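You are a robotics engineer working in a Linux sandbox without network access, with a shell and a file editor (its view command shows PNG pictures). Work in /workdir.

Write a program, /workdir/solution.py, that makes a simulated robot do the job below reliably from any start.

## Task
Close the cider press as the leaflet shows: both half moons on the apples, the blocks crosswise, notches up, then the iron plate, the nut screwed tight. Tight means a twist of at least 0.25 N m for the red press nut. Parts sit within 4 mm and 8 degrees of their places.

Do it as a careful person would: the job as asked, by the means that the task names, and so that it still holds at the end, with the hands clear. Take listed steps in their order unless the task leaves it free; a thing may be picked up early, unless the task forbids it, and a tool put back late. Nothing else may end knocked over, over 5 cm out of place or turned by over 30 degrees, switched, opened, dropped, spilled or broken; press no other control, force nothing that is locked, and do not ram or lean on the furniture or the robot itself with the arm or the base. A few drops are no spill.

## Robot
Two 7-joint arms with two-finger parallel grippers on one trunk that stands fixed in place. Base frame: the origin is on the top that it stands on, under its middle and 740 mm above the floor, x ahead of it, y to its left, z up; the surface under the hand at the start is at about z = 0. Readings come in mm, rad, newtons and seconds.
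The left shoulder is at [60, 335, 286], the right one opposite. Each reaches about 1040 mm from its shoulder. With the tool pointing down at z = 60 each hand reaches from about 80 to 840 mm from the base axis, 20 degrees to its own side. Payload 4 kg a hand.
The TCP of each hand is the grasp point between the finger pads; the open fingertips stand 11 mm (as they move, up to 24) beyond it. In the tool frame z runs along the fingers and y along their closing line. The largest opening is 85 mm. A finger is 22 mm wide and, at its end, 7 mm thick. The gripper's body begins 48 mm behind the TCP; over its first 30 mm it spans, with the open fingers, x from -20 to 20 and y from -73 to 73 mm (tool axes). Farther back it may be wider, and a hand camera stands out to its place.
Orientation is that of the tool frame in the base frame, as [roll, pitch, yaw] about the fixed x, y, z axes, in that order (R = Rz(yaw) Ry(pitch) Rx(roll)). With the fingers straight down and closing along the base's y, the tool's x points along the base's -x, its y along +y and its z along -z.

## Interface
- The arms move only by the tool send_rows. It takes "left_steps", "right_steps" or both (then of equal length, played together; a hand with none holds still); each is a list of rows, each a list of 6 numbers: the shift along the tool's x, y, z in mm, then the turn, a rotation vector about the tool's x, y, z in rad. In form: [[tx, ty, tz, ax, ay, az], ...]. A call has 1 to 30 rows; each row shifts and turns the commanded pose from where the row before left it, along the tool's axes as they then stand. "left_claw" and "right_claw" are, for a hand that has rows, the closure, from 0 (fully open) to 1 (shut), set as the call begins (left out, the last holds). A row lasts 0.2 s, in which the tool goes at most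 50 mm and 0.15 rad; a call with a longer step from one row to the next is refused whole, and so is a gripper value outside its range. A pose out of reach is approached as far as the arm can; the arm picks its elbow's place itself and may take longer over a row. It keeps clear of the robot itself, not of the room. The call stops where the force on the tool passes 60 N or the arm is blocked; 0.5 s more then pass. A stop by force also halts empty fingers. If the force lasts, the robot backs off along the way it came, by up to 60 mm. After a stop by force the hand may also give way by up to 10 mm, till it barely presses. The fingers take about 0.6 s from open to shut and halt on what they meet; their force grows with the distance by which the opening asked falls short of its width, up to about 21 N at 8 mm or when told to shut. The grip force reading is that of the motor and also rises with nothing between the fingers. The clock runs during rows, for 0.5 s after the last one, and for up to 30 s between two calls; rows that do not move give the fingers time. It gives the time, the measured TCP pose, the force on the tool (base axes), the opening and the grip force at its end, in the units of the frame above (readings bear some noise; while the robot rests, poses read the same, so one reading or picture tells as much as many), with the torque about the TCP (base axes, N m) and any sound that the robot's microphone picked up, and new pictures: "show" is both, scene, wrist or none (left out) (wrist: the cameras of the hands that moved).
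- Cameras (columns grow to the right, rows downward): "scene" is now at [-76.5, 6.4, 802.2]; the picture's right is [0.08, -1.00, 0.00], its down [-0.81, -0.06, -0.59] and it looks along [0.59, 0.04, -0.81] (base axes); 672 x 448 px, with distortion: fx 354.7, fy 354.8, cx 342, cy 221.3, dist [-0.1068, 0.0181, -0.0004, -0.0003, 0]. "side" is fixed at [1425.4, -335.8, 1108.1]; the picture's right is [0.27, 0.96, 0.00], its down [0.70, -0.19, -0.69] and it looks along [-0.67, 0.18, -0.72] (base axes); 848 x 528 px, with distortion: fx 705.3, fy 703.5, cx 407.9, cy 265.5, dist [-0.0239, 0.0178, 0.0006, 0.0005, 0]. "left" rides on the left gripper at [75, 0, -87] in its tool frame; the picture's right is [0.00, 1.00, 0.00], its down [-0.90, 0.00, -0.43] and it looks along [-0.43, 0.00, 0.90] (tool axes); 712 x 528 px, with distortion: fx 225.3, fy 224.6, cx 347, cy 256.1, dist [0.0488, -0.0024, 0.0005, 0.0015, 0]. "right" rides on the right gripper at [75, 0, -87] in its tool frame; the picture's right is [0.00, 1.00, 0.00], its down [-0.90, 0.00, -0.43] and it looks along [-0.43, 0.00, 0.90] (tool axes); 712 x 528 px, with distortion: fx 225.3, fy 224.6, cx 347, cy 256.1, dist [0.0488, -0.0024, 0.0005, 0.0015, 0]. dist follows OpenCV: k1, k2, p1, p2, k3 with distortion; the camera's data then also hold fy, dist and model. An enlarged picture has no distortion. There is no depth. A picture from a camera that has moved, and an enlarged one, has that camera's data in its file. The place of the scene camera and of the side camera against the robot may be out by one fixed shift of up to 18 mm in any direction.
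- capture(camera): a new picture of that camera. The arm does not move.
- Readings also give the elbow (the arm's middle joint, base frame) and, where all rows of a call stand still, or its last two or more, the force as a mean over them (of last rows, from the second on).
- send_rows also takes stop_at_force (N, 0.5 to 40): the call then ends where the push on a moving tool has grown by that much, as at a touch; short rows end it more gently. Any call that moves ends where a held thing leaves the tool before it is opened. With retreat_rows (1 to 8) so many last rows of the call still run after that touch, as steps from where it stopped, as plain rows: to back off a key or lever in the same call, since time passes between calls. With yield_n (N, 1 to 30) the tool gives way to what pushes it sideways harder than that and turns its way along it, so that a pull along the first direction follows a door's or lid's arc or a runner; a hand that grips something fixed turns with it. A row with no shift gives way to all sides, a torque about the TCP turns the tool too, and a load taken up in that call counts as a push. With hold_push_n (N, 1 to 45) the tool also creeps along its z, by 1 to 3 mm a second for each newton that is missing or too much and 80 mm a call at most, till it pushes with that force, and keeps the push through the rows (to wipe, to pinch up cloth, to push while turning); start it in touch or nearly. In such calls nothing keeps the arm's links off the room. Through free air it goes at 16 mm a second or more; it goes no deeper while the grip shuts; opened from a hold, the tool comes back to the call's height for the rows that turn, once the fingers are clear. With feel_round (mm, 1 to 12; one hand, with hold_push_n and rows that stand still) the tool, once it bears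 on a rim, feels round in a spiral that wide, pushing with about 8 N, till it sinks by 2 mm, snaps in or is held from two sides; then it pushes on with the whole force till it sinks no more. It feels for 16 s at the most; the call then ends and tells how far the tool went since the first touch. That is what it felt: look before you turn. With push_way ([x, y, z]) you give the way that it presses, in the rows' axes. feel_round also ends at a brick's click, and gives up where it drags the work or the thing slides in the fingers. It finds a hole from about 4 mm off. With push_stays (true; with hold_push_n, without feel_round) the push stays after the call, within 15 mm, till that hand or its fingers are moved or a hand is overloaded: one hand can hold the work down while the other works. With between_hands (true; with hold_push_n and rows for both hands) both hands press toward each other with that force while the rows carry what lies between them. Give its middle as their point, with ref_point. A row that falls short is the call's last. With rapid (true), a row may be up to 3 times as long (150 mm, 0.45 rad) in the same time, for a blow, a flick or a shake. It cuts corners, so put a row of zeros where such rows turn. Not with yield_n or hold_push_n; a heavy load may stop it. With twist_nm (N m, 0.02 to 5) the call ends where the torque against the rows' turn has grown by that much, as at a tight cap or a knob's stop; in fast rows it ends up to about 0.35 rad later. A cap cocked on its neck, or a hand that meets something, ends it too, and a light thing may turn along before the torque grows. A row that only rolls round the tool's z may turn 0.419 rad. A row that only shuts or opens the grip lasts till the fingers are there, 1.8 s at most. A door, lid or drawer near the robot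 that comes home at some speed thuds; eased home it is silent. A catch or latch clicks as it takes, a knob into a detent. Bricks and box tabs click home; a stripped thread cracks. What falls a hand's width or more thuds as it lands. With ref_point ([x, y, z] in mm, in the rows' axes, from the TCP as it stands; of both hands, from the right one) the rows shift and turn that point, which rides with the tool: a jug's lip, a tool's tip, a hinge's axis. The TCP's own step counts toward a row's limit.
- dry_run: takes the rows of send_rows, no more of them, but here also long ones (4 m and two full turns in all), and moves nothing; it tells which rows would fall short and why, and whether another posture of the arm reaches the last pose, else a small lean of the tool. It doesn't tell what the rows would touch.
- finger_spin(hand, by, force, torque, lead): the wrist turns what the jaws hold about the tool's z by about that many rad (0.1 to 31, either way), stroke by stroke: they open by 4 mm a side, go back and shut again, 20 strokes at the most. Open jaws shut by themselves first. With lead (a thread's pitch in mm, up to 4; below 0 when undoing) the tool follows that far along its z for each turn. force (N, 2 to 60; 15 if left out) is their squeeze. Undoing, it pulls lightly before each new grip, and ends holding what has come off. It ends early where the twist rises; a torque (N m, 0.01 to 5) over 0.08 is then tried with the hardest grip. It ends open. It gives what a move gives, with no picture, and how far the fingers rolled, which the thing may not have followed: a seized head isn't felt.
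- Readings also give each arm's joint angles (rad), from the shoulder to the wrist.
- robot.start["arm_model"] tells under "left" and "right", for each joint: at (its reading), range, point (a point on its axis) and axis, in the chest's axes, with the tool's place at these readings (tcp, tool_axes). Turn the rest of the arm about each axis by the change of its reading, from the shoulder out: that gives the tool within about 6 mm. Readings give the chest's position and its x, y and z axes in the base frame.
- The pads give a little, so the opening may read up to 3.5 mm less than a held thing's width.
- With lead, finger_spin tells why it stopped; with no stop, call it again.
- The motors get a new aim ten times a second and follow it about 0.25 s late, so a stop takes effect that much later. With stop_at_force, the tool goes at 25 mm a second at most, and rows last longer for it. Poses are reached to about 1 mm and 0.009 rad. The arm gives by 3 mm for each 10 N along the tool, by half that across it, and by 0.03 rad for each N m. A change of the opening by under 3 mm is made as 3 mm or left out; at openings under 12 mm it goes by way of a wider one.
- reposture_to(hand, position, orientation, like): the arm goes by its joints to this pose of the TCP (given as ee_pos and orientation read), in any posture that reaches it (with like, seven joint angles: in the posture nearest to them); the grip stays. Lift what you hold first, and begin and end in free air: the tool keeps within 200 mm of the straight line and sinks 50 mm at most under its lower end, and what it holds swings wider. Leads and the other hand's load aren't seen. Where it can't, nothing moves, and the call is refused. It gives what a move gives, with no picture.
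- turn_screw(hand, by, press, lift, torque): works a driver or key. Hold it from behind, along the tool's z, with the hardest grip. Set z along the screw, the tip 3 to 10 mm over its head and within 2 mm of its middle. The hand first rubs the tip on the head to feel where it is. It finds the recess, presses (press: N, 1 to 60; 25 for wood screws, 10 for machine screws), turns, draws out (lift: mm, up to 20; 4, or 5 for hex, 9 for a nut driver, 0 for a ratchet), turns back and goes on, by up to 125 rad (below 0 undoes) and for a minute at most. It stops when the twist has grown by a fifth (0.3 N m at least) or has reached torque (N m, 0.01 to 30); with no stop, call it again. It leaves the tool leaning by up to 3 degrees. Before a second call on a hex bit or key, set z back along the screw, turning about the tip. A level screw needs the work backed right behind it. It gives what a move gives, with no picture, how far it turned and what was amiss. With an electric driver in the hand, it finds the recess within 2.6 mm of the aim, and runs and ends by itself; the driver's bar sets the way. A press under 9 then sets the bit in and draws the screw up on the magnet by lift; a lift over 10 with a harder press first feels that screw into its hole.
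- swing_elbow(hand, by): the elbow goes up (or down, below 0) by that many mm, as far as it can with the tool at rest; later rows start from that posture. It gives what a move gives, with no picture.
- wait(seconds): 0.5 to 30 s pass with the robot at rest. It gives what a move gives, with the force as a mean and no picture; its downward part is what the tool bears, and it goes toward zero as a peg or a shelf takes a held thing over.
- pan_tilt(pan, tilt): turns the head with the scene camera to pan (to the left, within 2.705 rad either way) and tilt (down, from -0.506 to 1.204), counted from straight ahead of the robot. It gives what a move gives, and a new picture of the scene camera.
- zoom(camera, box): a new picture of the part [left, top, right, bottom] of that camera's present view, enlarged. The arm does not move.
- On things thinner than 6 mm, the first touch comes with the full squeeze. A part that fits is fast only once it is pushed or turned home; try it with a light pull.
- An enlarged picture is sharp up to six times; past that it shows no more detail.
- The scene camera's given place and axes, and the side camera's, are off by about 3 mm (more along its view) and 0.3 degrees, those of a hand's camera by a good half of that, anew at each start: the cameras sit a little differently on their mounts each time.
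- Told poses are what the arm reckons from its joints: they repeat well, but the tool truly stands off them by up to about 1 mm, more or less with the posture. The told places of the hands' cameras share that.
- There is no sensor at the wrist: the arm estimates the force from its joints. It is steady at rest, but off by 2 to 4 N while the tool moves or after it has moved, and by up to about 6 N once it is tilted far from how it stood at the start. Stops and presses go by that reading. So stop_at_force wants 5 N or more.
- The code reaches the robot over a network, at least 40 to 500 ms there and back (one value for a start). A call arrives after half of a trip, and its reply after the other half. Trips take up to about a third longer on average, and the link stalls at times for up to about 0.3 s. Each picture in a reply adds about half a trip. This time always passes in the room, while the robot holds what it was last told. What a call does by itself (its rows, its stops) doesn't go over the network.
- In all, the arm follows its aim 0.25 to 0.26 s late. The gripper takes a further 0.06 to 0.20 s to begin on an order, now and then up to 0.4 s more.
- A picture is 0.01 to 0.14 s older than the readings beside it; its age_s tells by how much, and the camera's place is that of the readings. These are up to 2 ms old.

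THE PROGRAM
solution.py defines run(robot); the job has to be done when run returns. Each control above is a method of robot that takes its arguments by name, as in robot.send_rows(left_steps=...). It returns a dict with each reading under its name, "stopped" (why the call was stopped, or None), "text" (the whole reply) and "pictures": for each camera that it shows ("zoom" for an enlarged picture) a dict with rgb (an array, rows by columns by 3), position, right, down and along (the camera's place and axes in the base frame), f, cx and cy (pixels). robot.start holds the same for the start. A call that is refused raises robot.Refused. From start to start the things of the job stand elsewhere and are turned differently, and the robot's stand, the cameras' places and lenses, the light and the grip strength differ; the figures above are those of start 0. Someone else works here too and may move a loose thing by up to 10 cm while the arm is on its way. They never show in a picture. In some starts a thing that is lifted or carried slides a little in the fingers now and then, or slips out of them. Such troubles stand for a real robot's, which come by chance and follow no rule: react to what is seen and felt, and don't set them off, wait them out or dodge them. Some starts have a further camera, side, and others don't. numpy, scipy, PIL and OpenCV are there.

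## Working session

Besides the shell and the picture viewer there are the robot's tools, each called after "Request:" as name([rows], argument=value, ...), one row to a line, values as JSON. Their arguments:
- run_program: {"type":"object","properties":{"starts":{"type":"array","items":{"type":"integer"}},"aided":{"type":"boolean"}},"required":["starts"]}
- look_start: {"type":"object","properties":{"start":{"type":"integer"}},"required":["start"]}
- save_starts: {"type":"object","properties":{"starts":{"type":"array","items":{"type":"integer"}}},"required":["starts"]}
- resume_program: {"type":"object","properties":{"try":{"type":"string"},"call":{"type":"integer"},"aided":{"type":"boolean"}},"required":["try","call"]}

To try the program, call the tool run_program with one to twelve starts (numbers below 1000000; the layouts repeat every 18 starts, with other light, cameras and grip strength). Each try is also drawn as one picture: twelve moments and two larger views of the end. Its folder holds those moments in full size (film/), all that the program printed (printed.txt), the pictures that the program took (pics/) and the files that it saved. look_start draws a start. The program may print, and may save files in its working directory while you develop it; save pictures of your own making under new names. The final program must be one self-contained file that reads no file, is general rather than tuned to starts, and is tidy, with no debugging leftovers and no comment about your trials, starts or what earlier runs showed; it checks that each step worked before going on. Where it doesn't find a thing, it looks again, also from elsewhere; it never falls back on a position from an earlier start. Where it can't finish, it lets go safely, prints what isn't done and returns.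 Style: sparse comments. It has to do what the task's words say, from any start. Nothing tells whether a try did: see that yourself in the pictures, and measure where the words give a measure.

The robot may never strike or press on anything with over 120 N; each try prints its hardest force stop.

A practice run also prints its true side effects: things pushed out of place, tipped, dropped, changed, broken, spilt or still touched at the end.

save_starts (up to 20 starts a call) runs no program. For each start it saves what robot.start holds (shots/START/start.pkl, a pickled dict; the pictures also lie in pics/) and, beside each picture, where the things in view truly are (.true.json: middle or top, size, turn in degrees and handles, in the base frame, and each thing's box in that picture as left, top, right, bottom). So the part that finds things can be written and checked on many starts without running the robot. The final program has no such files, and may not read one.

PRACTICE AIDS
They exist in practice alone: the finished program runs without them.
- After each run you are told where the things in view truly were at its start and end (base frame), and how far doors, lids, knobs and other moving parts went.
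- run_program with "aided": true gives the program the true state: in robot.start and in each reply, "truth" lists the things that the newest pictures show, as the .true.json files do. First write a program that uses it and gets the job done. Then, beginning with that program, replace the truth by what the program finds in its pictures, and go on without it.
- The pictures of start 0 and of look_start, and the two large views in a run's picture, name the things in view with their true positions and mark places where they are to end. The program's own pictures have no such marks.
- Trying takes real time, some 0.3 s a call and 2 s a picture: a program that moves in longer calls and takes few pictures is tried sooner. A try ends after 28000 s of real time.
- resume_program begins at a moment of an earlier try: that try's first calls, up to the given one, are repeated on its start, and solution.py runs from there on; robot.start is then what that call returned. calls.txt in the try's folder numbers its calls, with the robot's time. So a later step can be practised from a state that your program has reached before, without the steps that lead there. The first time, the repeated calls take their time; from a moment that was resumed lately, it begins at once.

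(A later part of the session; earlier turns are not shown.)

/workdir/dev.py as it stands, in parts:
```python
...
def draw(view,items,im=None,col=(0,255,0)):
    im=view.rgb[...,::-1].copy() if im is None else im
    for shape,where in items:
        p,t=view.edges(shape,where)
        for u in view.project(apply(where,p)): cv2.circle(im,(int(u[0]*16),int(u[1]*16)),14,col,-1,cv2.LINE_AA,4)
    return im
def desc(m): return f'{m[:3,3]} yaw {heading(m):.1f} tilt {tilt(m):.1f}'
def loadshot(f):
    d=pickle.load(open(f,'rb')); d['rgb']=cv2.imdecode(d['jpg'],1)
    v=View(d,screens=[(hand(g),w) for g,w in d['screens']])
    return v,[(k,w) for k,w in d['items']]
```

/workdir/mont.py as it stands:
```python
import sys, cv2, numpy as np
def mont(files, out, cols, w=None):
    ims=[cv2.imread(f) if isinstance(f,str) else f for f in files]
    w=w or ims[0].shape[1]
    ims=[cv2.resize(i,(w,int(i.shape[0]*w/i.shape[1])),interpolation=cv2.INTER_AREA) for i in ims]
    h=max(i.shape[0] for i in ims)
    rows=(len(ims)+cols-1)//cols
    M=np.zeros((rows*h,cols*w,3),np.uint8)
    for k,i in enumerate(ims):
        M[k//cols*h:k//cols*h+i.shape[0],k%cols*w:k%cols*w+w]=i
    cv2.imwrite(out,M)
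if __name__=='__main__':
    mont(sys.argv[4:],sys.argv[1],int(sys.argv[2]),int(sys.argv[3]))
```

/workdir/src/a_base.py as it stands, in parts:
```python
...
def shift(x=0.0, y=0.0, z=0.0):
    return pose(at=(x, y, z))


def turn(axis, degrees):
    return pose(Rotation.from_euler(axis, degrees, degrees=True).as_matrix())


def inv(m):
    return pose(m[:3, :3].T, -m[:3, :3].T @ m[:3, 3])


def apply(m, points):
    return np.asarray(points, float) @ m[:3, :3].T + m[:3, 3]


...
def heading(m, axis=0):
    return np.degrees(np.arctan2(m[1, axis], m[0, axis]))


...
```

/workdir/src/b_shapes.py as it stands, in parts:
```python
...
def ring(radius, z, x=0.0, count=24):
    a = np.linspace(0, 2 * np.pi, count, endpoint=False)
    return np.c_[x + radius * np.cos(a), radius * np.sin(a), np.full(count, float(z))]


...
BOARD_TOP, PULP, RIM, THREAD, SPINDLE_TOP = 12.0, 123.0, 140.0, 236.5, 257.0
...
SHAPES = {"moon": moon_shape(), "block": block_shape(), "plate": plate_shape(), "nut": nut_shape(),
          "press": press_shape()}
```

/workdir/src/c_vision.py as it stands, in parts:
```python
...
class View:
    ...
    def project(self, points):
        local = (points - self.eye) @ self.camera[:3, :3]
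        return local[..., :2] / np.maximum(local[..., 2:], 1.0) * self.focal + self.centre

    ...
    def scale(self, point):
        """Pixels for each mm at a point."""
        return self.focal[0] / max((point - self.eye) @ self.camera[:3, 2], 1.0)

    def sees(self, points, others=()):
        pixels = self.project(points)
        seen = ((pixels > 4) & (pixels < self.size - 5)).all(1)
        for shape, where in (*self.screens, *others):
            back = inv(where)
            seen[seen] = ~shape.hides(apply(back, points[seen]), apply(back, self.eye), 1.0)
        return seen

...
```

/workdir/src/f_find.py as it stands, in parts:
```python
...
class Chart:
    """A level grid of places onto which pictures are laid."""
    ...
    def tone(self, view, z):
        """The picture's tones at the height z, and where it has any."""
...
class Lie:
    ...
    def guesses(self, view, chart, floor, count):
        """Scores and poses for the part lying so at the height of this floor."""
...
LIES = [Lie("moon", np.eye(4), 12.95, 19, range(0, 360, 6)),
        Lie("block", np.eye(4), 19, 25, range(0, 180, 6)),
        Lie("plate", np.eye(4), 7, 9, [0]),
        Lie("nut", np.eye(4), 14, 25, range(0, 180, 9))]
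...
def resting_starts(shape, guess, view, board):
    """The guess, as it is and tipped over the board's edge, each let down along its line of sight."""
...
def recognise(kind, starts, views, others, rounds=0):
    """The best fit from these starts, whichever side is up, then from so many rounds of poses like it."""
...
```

```bash
cd /workdir && ./lg 019_start6 730 1200 | grep -v stroke; ls runs/019_start6 | grep jpg | tr '\n' ' '
```

```text
733   locate 0.44 <-1.0 0.5 -0.6 | 4.3 0.6 -0.0> gap -3.1
742   at None <-0.6 -0.2 -0.4 | -0.4 -0.3 0.2> [-0.3 -0.5  0.4]
744   shut 24.00 30.1 [-0.5 -0.6 -0.1]
746   hold 0.46 <1.2 0.2 -0.8 | 0.3 -0.3 -0.1> gap 24.00
755     travel left 44 row 14 (left hand): the held thing left the tool [195.61 144.59] dq [-0.24  0.23 -0.38 -0.34  0.27 -0.3   2.48]
755 TROUBLE the left arm did not arrive: row 14 (left hand): the held thing left the tool
755 LOST block [-145.16   47.08  222.92]
770 press [ 502.   -114.79    0.18] 0.62 <502.2 -114.2 -1.0 | 0.0 0.0 7.7>
773   stack block 0.53 <-0.0 -0.0 -0.0 | -0.1 -0.1 -0.1>
773   stack block 0.40 <-0.2 -0.3 0.0 | -0.0 0.0 0.2>
773   stack block 0.32 <0.2 -0.1 0.0 | 0.0 -0.0 -0.1>
798 survey 7 [('b', 0.69, 90), ('p', 0.63, 0), ('n', 0.48, 5)] rest []
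798 BLOCK right False cost 13.20 area 296 [ 579.15 -283.41   25.46] tilt 90 lean 31/60
813   locate 0.68 <-1.4 0.6 -0.7 | -3.8 -0.0 1.1> gap -0.3
819   locate 0.71 <0.1 0.3 0.9 | 4.1 -0.1 -1.8> gap -0.9
826   at None <-0.2 -0.7 0.5 | 0.1 0.3 0.0> [-3.7  0.2 -1.1]
828   shut 24.00 29.5 [-3.7  0.3 -1.1]
831   hold 0.65 <0.4 0.4 -0.2 | 0.1 -0.4 -0.1> gap 24.00
831 TROUBLE the right arm finds no clear way
847   hold 0.68 <0.2 0.1 -0.1 | -0.1 -0.1 -0.1> gap 24.00
851   down 0.50 None <0.9 0.3 -0.8 | -0.1 -0.2 -0.0> [ 1.3 -1.7 -1. ]
860 press [ 502.24 -114.2     0.  ] 0.63 <502.7 -114.3 -0.8 | 0.0 -0.0 7.8>
862   stack block 0.54 <0.5 -0.2 0.0 | -0.0 -0.1 -0.1>
862   stack block 0.50 <-0.7 0.0 0.0 | -0.0 -0.1 0.3>
862   stack block 0.48 <0.8 -0.5 0.1 | 0.0 0.1 -0.1>
888 survey 7 [('p', 0.63, 0), ('b', 0.61, 89), ('n', 0.49, 5)] rest []
888 BLOCK right False cost 11.09 area 296 [ 635.43 -299.01   23.81] tilt 89 lean 30/60
902   locate 0.64 <-0.0 -1.3 -1.5 | -3.4 -0.3 -0.9> gap -0.4
909   locate 0.52 <-0.0 0.1 -0.6 | -4.4 0.0 0.8> gap -0.6
916   at None <0.3 0.2 0.5 | -0.1 -0.1 0.1> [0.2 1.  2.1]
918   shut 24.00 29.9 [1.  1.7 3.2]
921   hold 0.61 <-0.7 0.4 -0.8 | 0.1 1.1 0.5> gap 24.00
936   hold 0.63 <-0.1 -0.1 1.0 | -0.0 -1.3 0.1> gap 24.00
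940   down 0.50 None <-0.2 -0.5 -0.1 | -0.0 0.1 0.4> [ 2.3 -1.6  0.6]
944 BLOCK left True cost 5.36 area 244 [483.68 111.76  64.  ] tilt 90 lean 45/45
959   locate 0.56 <0.5 -0.5 -0.4 | -3.3 -1.1 0.2> gap 0.2
968   locate 0.63 <-0.1 -0.0 0.1 | 1.9 -0.2 0.2> gap -0.0
974   at None <-0.8 -0.4 0.4 | 0.3 -0.2 0.1> [-0.2  0.4 -2.4]
976   shut 24.30 30.2 [-0.4  0.5 -2.3]
979   hold 0.58 <0.6 0.4 -0.2 | -0.0 0.3 0.3> gap 24.00
987   hold 0.64 <-0.1 -0.4 -0.2 | -0.3 0.3 -0.1> gap 24.00
990   hold 0.62 <0.1 0.1 -0.1 | -0.0 -0.1 -0.1> gap 24.00
994   down 0.50 None <1.3 0.4 -0.4 | -0.3 0.4 0.2> [-1.3 -0.1  6.1]
999   PLACED 0.58 <-0.1 0.9 0.4 | -0.1 -0.5 -0.6>
999 PLATE right True cost 1.57 area 224 [291.07  31.46  25.39] tilt 0 lean 0/0
1008     lagged [4.11 0.5 ]
1018   locate 0.66 <-0.6 -1.8 -0.1 | -0.1 -0.2 -0.3> gap 0.1
1023   locate 0.73 <-0.2 0.2 -0.1 | 0.1 0.1 -0.1> gap 0.1
1030   at None <-0.4 0.1 0.6 | 0.0 -0.1 -0.2> [ 2.4 -0.4  1. ]
1032   shut 35.20 29.4 [ 2.1 -0.6  1.6]
1035   hold 0.69 <0.2 0.4 -0.3 | 0.2 0.3 -0.0> gap 35.20
1042   hold 0.67 <-0.0 0.0 0.5 | 0.0 -0.0 -0.0> gap 34.90
1050   down 0.50 row 19 (right hand): FORCE <-0.2 0.3 -3.4 | 0.2 0.2 0.1> [ 0.8  1.4 -1.9]
1052 TROUBLE the plate met something on its way down
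1059   hold 0.72 <0.3 -0.1 3.0 | 0.0 -0.1 -0.0> gap 34.90
1064   down 0.50 None <-0.0 0.4 0.0 | 0.0 -0.3 -0.1> [ 1.1  1.5 -2.9]
1072 press [ 502.36 -114.02   -0.45] 0.58 <501.8 -114.0 -0.6 | 0.0 0.0 7.8>
1075   stack block 0.45 <0.0 0.4 -0.1 | -0.0 0.0 -0.1>
1075   stack block 0.52 <-0.2 0.4 -0.0 | -0.1 -0.1 -0.1>
1075   stack block 0.50 <0.3 0.2 -0.0 | -0.0 -0.0 -0.2>
1099 survey 8 [('p', 0.59, 0), ('n', 0.48, 5)] rest []
1099 PLATE right True cost 1.57 area 224 [482.63 112.68  25.13] tilt 0 lean 0/0
1115   locate 0.68 <-1.2 0.5 0.3 | 0.1 0.0 -0.4> gap 0.4
1120   locate 0.72 <-0.1 -0.2 -0.1 | -0.0 0.0 -0.1> gap 0.3
1127   at None <0.3 0.5 -0.0 | 0.1 0.3 -0.0> [-0.8 -0.2 -0.3]
1129   shut 34.90 29.7 [ 0.1  0.6 -1. ]
1132   hold 0.71 <-0.4 0.3 0.0 | 0.1 -0.1 0.0> gap 34.90
1139   hold 0.68 <-0.2 0.1 5.2 | -0.0 0.1 -0.0> gap 34.90
1147   down 0.50 None <-0.0 -0.6 -0.0 | -0.0 0.0 -0.0> [ 0.4 -0.4 -2.2]
1152   PLACED 0.65 <0.9 -0.5 0.1 | -0.1 -0.2 -0.1>
1152 NUT right True cost 1.45 area 196 [294.36 196.1   10.22] tilt 5 lean 5/0
1158   locate 0.62 <-0.1 1.1 3.2 | 1.1 -0.1 0.0> gap -0.3
1164   locate 0.65 <0.5 0.4 0.5 | 0.0 -0.1 0.0> gap 0.3
1172   at None <-0.3 -0.6 0.5 | -0.0 -0.1 -0.2> [ 0.7 -1.   0.2]
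1174   shut 35.50 29.7 [ 1.  -0.8 -0.5]
1176   hold 0.67 <0.4 0.3 0.0 | 0.2 -0.5 0.4> gap 35.50
1187   hold 0.46 <-2.5 0.2 4.9 | 0.2 1.7 0.6> gap 34.90
1198   down 0.50 None <-0.9 -0.1 -0.7 | -0.1 -0.5 -0.0> [3.8 0.5 0.5]
s001_press.jpg s002_tile.jpg s003_tile.jpg s004_tile.jpg s005_tile.jpg s006_tile.jpg s007_tile.jpg s008_tile.jpg s009_tile.jpg s010_closer.jpg s011_closer.jpg s012_closer.jpg s013_closer.jpg s014_closer.jpg s015_closer.jpg s016_closer.jpg s017_closer.jpg s018_tile.jpg s019_tile.jpg s020_tile.jpg s021_tile.jpg s022_closer.jpg s023_closer.jpg s024_closer.jpg s025_closer.jpg s026_tile.jpg s027_tile.jpg s028_tile.jpg s029_tile.jpg s030_locate.jpg s031_locate.jpg s032_press.jpg s033_tile.jpg s034_tile.jpg s035_tile.jpg s036_tile.jpg s037_tile.jpg s038_tile.jpg s039_tile.jpg s040_tile.jpg s041_locate.jpg s042_locate.jpg s043_hold.jpg s044_hold.jpg s045_hold.jpg s046_placed.jpg s047_locate.jpg s048_locate.jpg s049_hold.jpg s050_hold.jpg s051_hold.jpg s052_placed.jpg s053_locate.jpg s054_locate.jpg s055_hold.jpg s056_hold.jpg s057_hold.jpg s058_placed.jpg s059_locate.jpg s060_locate.jpg s061_hold.jpg s062_hold.jpg s063_hold.jpg s064_placed.jpg s065_locate.jpg s066_locate.jpg s067_locate.jpg s068_locate.jpg s069_locate.jpg s070_hold.jpg s071_hold.jpg s072_hold.jpg s073_placed.jpg s074_locate.jpg s075_locate.jpg s076_hold.jpg s077_hold.jpg s078_hold.jpg s079_placed.jpg s080_locate.jpg s081_locate.jpg s082_hold.jpg s083_hold.jpg s084_hold.jpg s085_placed.jpg s086_locate.jpg s087_locate.jpg s088_hold.jpg s089_hold.jpg s090_locate.jpg s091_locate.jpg s092_hold.jpg s093_press.jpg s094_tile.jpg s095_tile.jpg s096_tile.jpg s097_tile.jpg s098_tile.jpg s099_tile.jpg s100_tile.jpg s101_tile.jpg s102_tile.jpg s103_locate.jpg s104_locate.jpg s105_hold.jpg s106_hold.jpg s107_press.jpg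 s108_tile.jpg s109_tile.jpg s110_tile.jpg s111_tile.jpg s112_tile.jpg s113_tile.jpg s114_tile.jpg s115_tile.jpg s116_tile.jpg s117_locate.jpg s118_locate.jpg s119_hold.jpg s120_hold.jpg s121_locate.jpg s122_locate.jpg s123_hold.jpg s124_hold.jpg s125_hold.jpg s126_placed.jpg s127_locate.jpg s128_locate.jpg s129_hold.jpg s130_hold.jpg s131_hold.jpg s132_press.jpg s133_tile.jpg s134_tile.jpg s135_tile.jpg s136_tile.jpg s137_tile.jpg s138_tile.jpg s139_tile.jpg s140_tile.jpg s141_tile.jpg s142_locate.jpg s143_locate.jpg s144_hold.jpg s145_hold.jpg s146_placed.jpg s147_locate.jpg s148_locate.jpg s149_hold.jpg s150_hold.jpg s151_placed.jpg 
```

```bash
cd /workdir && ./mo 019_start8 3 520 77 96 97 98 111 118 && cp tmp/a.png tmp/b.png
```

```text
(no output)
```

View /workdir/tmp/b.png

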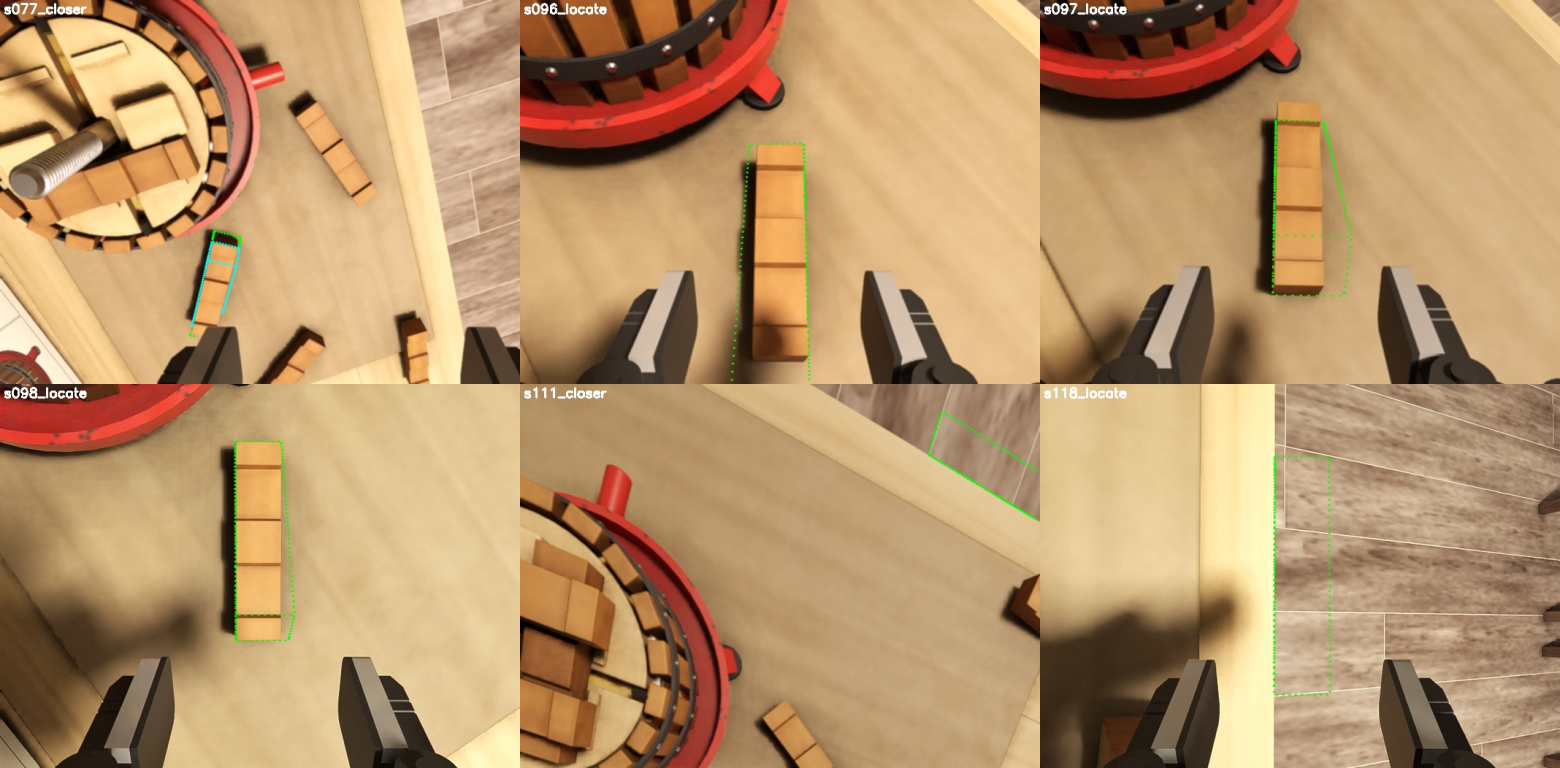

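```bash
cd /workdir && cat dev.py | head -60; cat > tmp/col.py <<'E'
from dev import *
import glob
def chroma(v,shape,where):
    pts=apply(where,0.8*shape.skin+0.2*shape.middle)
    pts=pts[v.sees(pts)]
    if len(pts)<10: return None
    p=v.project(pts).astype(int)
    t=v.tone[p[:,1],p[:,0]]
    return np.median(t,0), np.percentile(t[:,1],[15,85])
for run in sorted(glob.glob('runs/019_*')+glob.glob('runs/017_*')):
    out={}
    for f in sorted(glob.glob(run+'/s*_hold.pkl'))[:14]:
        v,items=loadshot(f)
        shape,where=items[0]
        k=[k for k in SHAPES if SHAPES[k] is shape][0]
        c=chroma(v,shape,where)
        if c is not None: out.setdefault(k,[]).append(c[0])
    f=sorted(glob.glob(run+'/s*_press.pkl'))[0]
    v,items=loadshot(f); w=items[0][1]
    def at(pts):
        p=v.project(apply(w,pts)).astype(int); ok=((p>0)&(p<v.size)).all(1); p=p[ok]; return np.median(v.tone[p[:,1],p[:,0]],0)
    print(run[5:], {k:np.median(x,0).round(2) for k,x in out.items()}, 'stave',at(ring(75,RIM,count=20)).round(2),'pulp',at(ring(45,PULP)).round(2),'board',at(ring(150,12)).round(2))
E
./py tmp/col.py
```

```text
import glob,pickle,json,time,sys,os
for _f in sorted(glob.glob('/workdir/src/[a-y]_*.py')): exec(compile(open(_f).read(),_f,'exec'))
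from mont import mont
np.set_printoptions(precision=2,suppress=True,linewidth=170)
def load(d,t): return pickle.load(open(f'/workdir/runs/{d}/{t}.pkl','rb'))
def draw(view,items,im=None,col=(0,255,0)):
    im=view.rgb[...,::-1].copy() if im is None else im
    for shape,where in items:
        p,t=view.edges(shape,where)
        for u in view.project(apply(where,p)): cv2.circle(im,(int(u[0]*16),int(u[1]*16)),14,col,-1,cv2.LINE_AA,4)
    return im
def desc(m): return f'{m[:3,3]} yaw {heading(m):.1f} tilt {tilt(m):.1f}'
def loadshot(f):
    d=pickle.load(open(f,'rb')); d['rgb']=cv2.imdecode(d['jpg'],1)
    v=View(d,screens=[(hand(g),w) for g,w in d['screens']])
    return v,[(k,w) for k,w in d['items']]Traceback (most recent call last):
  File "/workdir/tmp/col.py", line 15, in <module>
    k=[k for k in SHAPES if SHAPES[k] is shape][0]
      ~~~~~~~~~~~~~~~~~~~~~~~~~~~~~~~~~~~~~~~~~^^^
IndexError: list index out of range
```

```bash
cd /workdir && sed -i 's/shape,where=items\[0\]/k,where=items[0]; shape=SHAPES[k]/; /k=\[k for k in SHAPES/d' tmp/col.py && ./py tmp/col.py; cat t4.py | head -70; ls shots | head -50
```

```text
017_start0 {'moon': array([4.72, 0.41, 0.34], dtype=float32), 'block': array([4.85, 0.78, 0.43], dtype=float32)} stave [4.95 0.76 0.42] pulp [5.3  0.32 0.55] board [4.89 0.4  0.27]
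017_start1 {'moon': array([4.96, 0.49, 0.32], dtype=float32), 'block': array([4.91, 0.89, 0.41], dtype=float32)} stave [4.95 0.81 0.39] pulp [5.29 0.37 0.52] board [4.94 0.43 0.23]
017_start11 {'moon': array([4.91, 0.47, 0.34], dtype=float32), 'block': array([5.04, 0.72, 0.43], dtype=float32)} stave [5.18 0.61 0.37] pulp [5.49 0.09 0.47] board [5.19 0.27 0.22]
017_start2 {'moon': array([4.93, 0.64, 0.41], dtype=float32), 'block': array([4.52, 1.11, 0.52], dtype=float32)} stave [4.83 1.03 0.51] pulp [5.24 0.5  0.64] board [4.82 0.64 0.36]
017_start3 {'moon': array([5.14, 0.45, 0.37], dtype=float32), 'block': array([5.03, 1.  , 0.51], dtype=float32)} stave [5.21 0.86 0.48] pulp [5.45 0.18 0.58] board [5.16 0.54 0.31]
017_start9 {'moon': array([4.72, 0.49, 0.37], dtype=float32), 'block': array([5.11, 0.83, 0.5 ], dtype=float32)} stave [5.09 0.75 0.46] pulp [5.41 0.29 0.51] board [5.11 0.43 0.3 ]
019_start0 {'moon': array([4.7 , 0.41, 0.34], dtype=float32), 'block': array([4.91, 0.77, 0.41], dtype=float32)} stave [4.95 0.76 0.42] pulp [5.3  0.32 0.55] board [4.9  0.39 0.27]
019_start4 {'moon': array([4.86, 0.42, 0.34], dtype=float32), 'block': array([4.96, 0.94, 0.45], dtype=float32)} stave [5.08 0.78 0.43] pulp [5.37 0.37 0.52] board [5.06 0.48 0.27]
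019_start5 {'moon': array([4.7 , 0.62, 0.36], dtype=float32), 'block': array([4.6 , 1.05, 0.45], dtype=float32)} stave [4.8  0.99 0.43] pulp [5.23 0.45 0.58] board [4.79 0.62 0.29]
019_start6 {'moon': array([5.25, 0.45, 0.32], dtype=float32), 'block': array([5.12, 0.66, 0.43], dtype=float32)} stave [5.12 0.58 0.39] pulp [5.37 0.14 0.4 ] board [5.13 0.33 0.24]
019_start7 {'moon': array([5.01, 0.51, 0.35], dtype=float32), 'block': array([5.01, 0.85, 0.49], dtype=float32)} stave [5.11 0.76 0.45] pulp [5.42 0.28 0.55] board [5.12 0.45 0.3 ]
019_start8 {'moon': array([5.04, 0.42, 0.34], dtype=float32), 'block': array([5.09, 0.8 , 0.47], dtype=float32)} stave [5.27 0.68 0.45] pulp [5.51 0.04 0.45] board [5.28 0.41 0.29]
from dev import *
def truth(s):
    th={}
    for f in glob.glob(f'shots/{s}/pics/*.true.json'):
        for t in json.load(open(f))['things']: th[(t['name'],tuple(t['centre']))]=t
    return list(th.values())
if __name__=='__main__':
  allp=[]
  for s in range(18):
    th=truth(s); p=[t for t in th if t['name']=='cider press'][0]
    P=shift(*p['centre'][:2])@turn('z',p['yaw'])@shift(0,9)
    for t in th:
        L=inv(P)@shift(*t['centre'][:2])@turn('z',t['yaw'])
        if t['name']=='leaflet': print(s,apply(L,[[-210,-96,0],[210,-96,0],[-210,38,0],[210,38,0]])[:,:2].round().ravel())
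        elif t['name'] not in('press board','cider press'): allp.append((t['name'],*L[:2,3]))
  for n in set(a[0] for a in allp):
    a=np.array([x[1:] for x in allp if x[0]==n]); print(n,a.min(0),a.max(0))
0
1
10
11
12
13
14
15
16
17
2
3
4
5
6
7
8
9
```

```bash
cd /workdir && ./mo 019_start8 4 400 101 102 103 104 105 106 107 108 && cp tmp/a.png tmp/b.png
```

```text
(no output)
```

View /workdir/tmp/b.png

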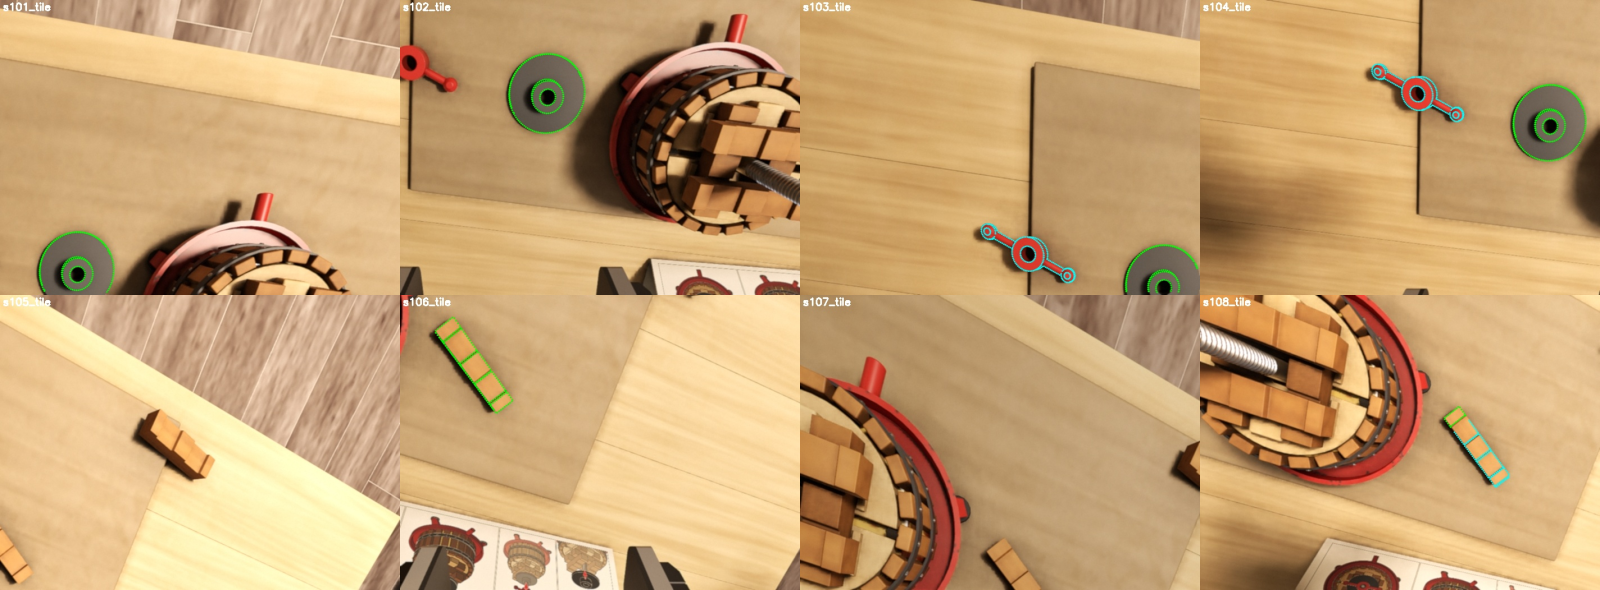

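```bash
cd /workdir && cat > tmp/d1.py <<'E'
from dev import *
v,_=loadshot('runs/019_start8/s105_tile.pkl')
_,it=loadshot('runs/019_start8/s001_press.pkl'); P=it[0][1]; P=shift(*P[:2,3])@turn('z',heading(P))
_,it=loadshot('runs/019_start8/s151_locate.pkl'); T=it[0][1]
print(desc(T), apply(inv(P),T[:3,3]))
others=[(SHAPES['press'],P)]
s=SHAPES['block']
r=recognise('block',[T],[v],others); print('true',r.share,r.evidence,desc(r.where))
chart=Chart(P,(-345-180,-345+180),(-185-180,-185+180),2.0)
items=[]
for score,g in LIES[1].guesses(v,chart,9,12):
    if np.linalg.norm(g[:2,3]-T[:2,3])<70:
        st=resting_starts(s,g,v,P)
        r=recognise('block',st,[v],others); r2=recognise('block',[r.where],[v],others,3)
        print(round(score,2),desc(g),len(st),'->',round(r.share,2),round(r.evidence),desc(r.where),'->',round(r2.share,2),round(r2.evidence),desc(r2.where))
        items.append((s,r.where))
im=draw(v,items[:2]); cv2.imwrite('tmp/a.png',im)
E
./py tmp/d1.py
```

```text
[ 659.68 -177.86   23.1 ] yaw -94.5 tilt 14.2 [ 184.55 -349.4    23.1 ]
true 0.3885310662819783 57.41406981062623 [ 659.66 -178.44   23.08] yaw -94.1 tilt 13.6
```

```bash
cd /workdir && sed -i "s/s001_press/s099_press/" tmp/d1.py && ./py tmp/d1.py
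```

```text
[ 659.68 -177.86   23.1 ] yaw -94.5 tilt 14.2 [ 184.33 -348.06   23.1 ]
true 0.3885310662819783 57.41406981062623 [ 659.66 -178.44   23.08] yaw -94.1 tilt 13.6
```

```bash
cd /workdir && sed -i "s/_,it=loadshot('runs\/019_start8\/s099_press.pkl'); P=it\[0\]\[1\]/_,it=loadshot('runs\/019_start8\/s117_placed.pkl'); P=it[1][1]/" tmp/d1.py && ./py tmp/d1.py
```

```text
[ 659.68 -177.86   23.1 ] yaw -94.5 tilt 14.2 [-348.21 -184.49   23.1 ]
true 0.3885310662819783 57.41406981062623 [ 659.66 -178.44   23.08] yaw -94.1 tilt 13.6
0.29 [ 662.18 -174.65   21.  ] yaw -101.9 tilt 0.0 1 -> 0.22 8 [ 658.29 -174.5    23.33] yaw -101.1 tilt 178.8 -> 0.25 11 [ 658.27 -174.78   23.12] yaw -100.5 tilt 179.0
0.23 [ 726.19 -176.56   21.  ] yaw 90.1 tilt 0.0 1 -> 0.14 -38 [ 731.52 -179.95   12.23] yaw 89.5 tilt 1.9 -> 0.13 -12 [ 729.51 -189.28   11.84] yaw 89.2 tilt 177.7
0.19 [ 654.23 -206.66   21.  ] yaw -101.9 tilt 0.0 2 -> 0.1 -37 [ 652.22 -205.33   23.68] yaw -102.2 tilt 1.8 -> 0.39 56 [ 659.54 -178.42   23.3 ] yaw -94.3 tilt 13.3
```

```bash
cd /workdir && ./mo 019_start8 4 400 50 55 56 57 58 59 73 74 && cp tmp/a.png tmp/b.png
```

```text
(no output)
```

View /workdir/tmp/b.png

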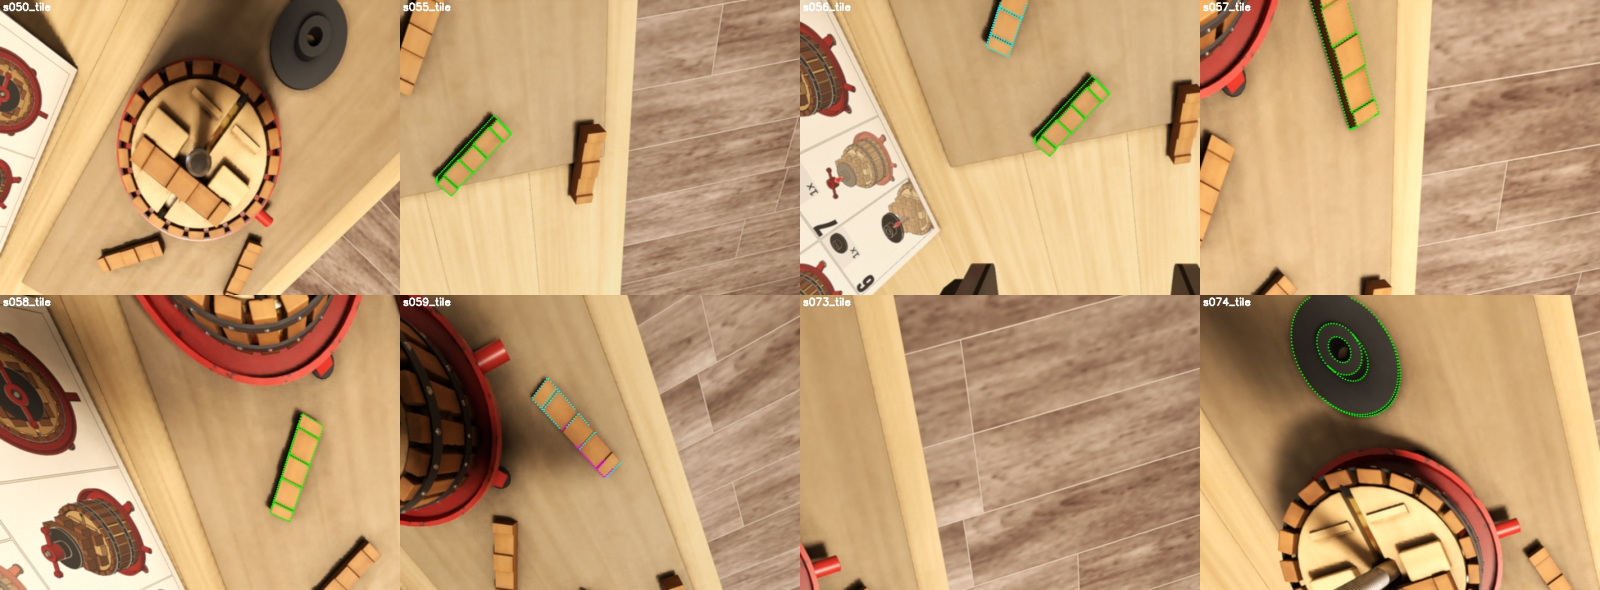

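```bash
cd /workdir && sed -i "s/s105_tile/s055_tile/" tmp/d1.py && cat >> tmp/d1.py <<'E'
r=recognise('block',[T],[v],others)
a=draw(v,[(s,r.where)]); c=v.project(T[:3,3]).astype(int)
crop=lambda im: cv2.resize(im[max(c[1]-90,0):c[1]+90,max(c[0]-90,0):c[0]+90],None,fx=3,fy=3,interpolation=cv2.INTER_CUBIC)
cv2.imwrite('tmp/a.png',np.hstack([crop(v.rgb[...,::-1]),crop(a),crop(im)]))
print(v.size,v.scale(T[:3,3]))
E
./py tmp/d1.py
```

```text
[ 659.68 -177.86   23.1 ] yaw -94.5 tilt 14.2 [-348.21 -184.49   23.1 ]
true 0.39632064524435895 51.093474286075754 [ 660.23 -177.14   22.38] yaw -94.0 tilt 14.2
0.3 [ 662.18 -172.65   21.  ] yaw -101.9 tilt 0.0 1 -> 0.23 9 [ 658.5  -172.38   23.5 ] yaw -101.3 tilt 178.9 -> 0.24 10 [ 658.4  -172.64   23.44] yaw -100.8 tilt 178.8
0.21 [ 726.18 -174.56   21.  ] yaw 90.1 tilt 0.0 1 -> 0.13 -39 [ 731.79 -178.     12.31] yaw 89.7 tilt 1.7 -> 0.19 -9 [ 729.3  -217.61   13.56] yaw 89.8 tilt 179.3
0.2 [ 726.21 -194.56   21.  ] yaw 90.1 tilt 0.0 1 -> 0.1 -45 [ 731.32 -198.89   12.2 ] yaw 91.1 tilt 1.4 -> 0.12 -14 [ 730.5  -187.38   11.44] yaw 89.3 tilt 89.8
[712 526] 1.348900844268236
```

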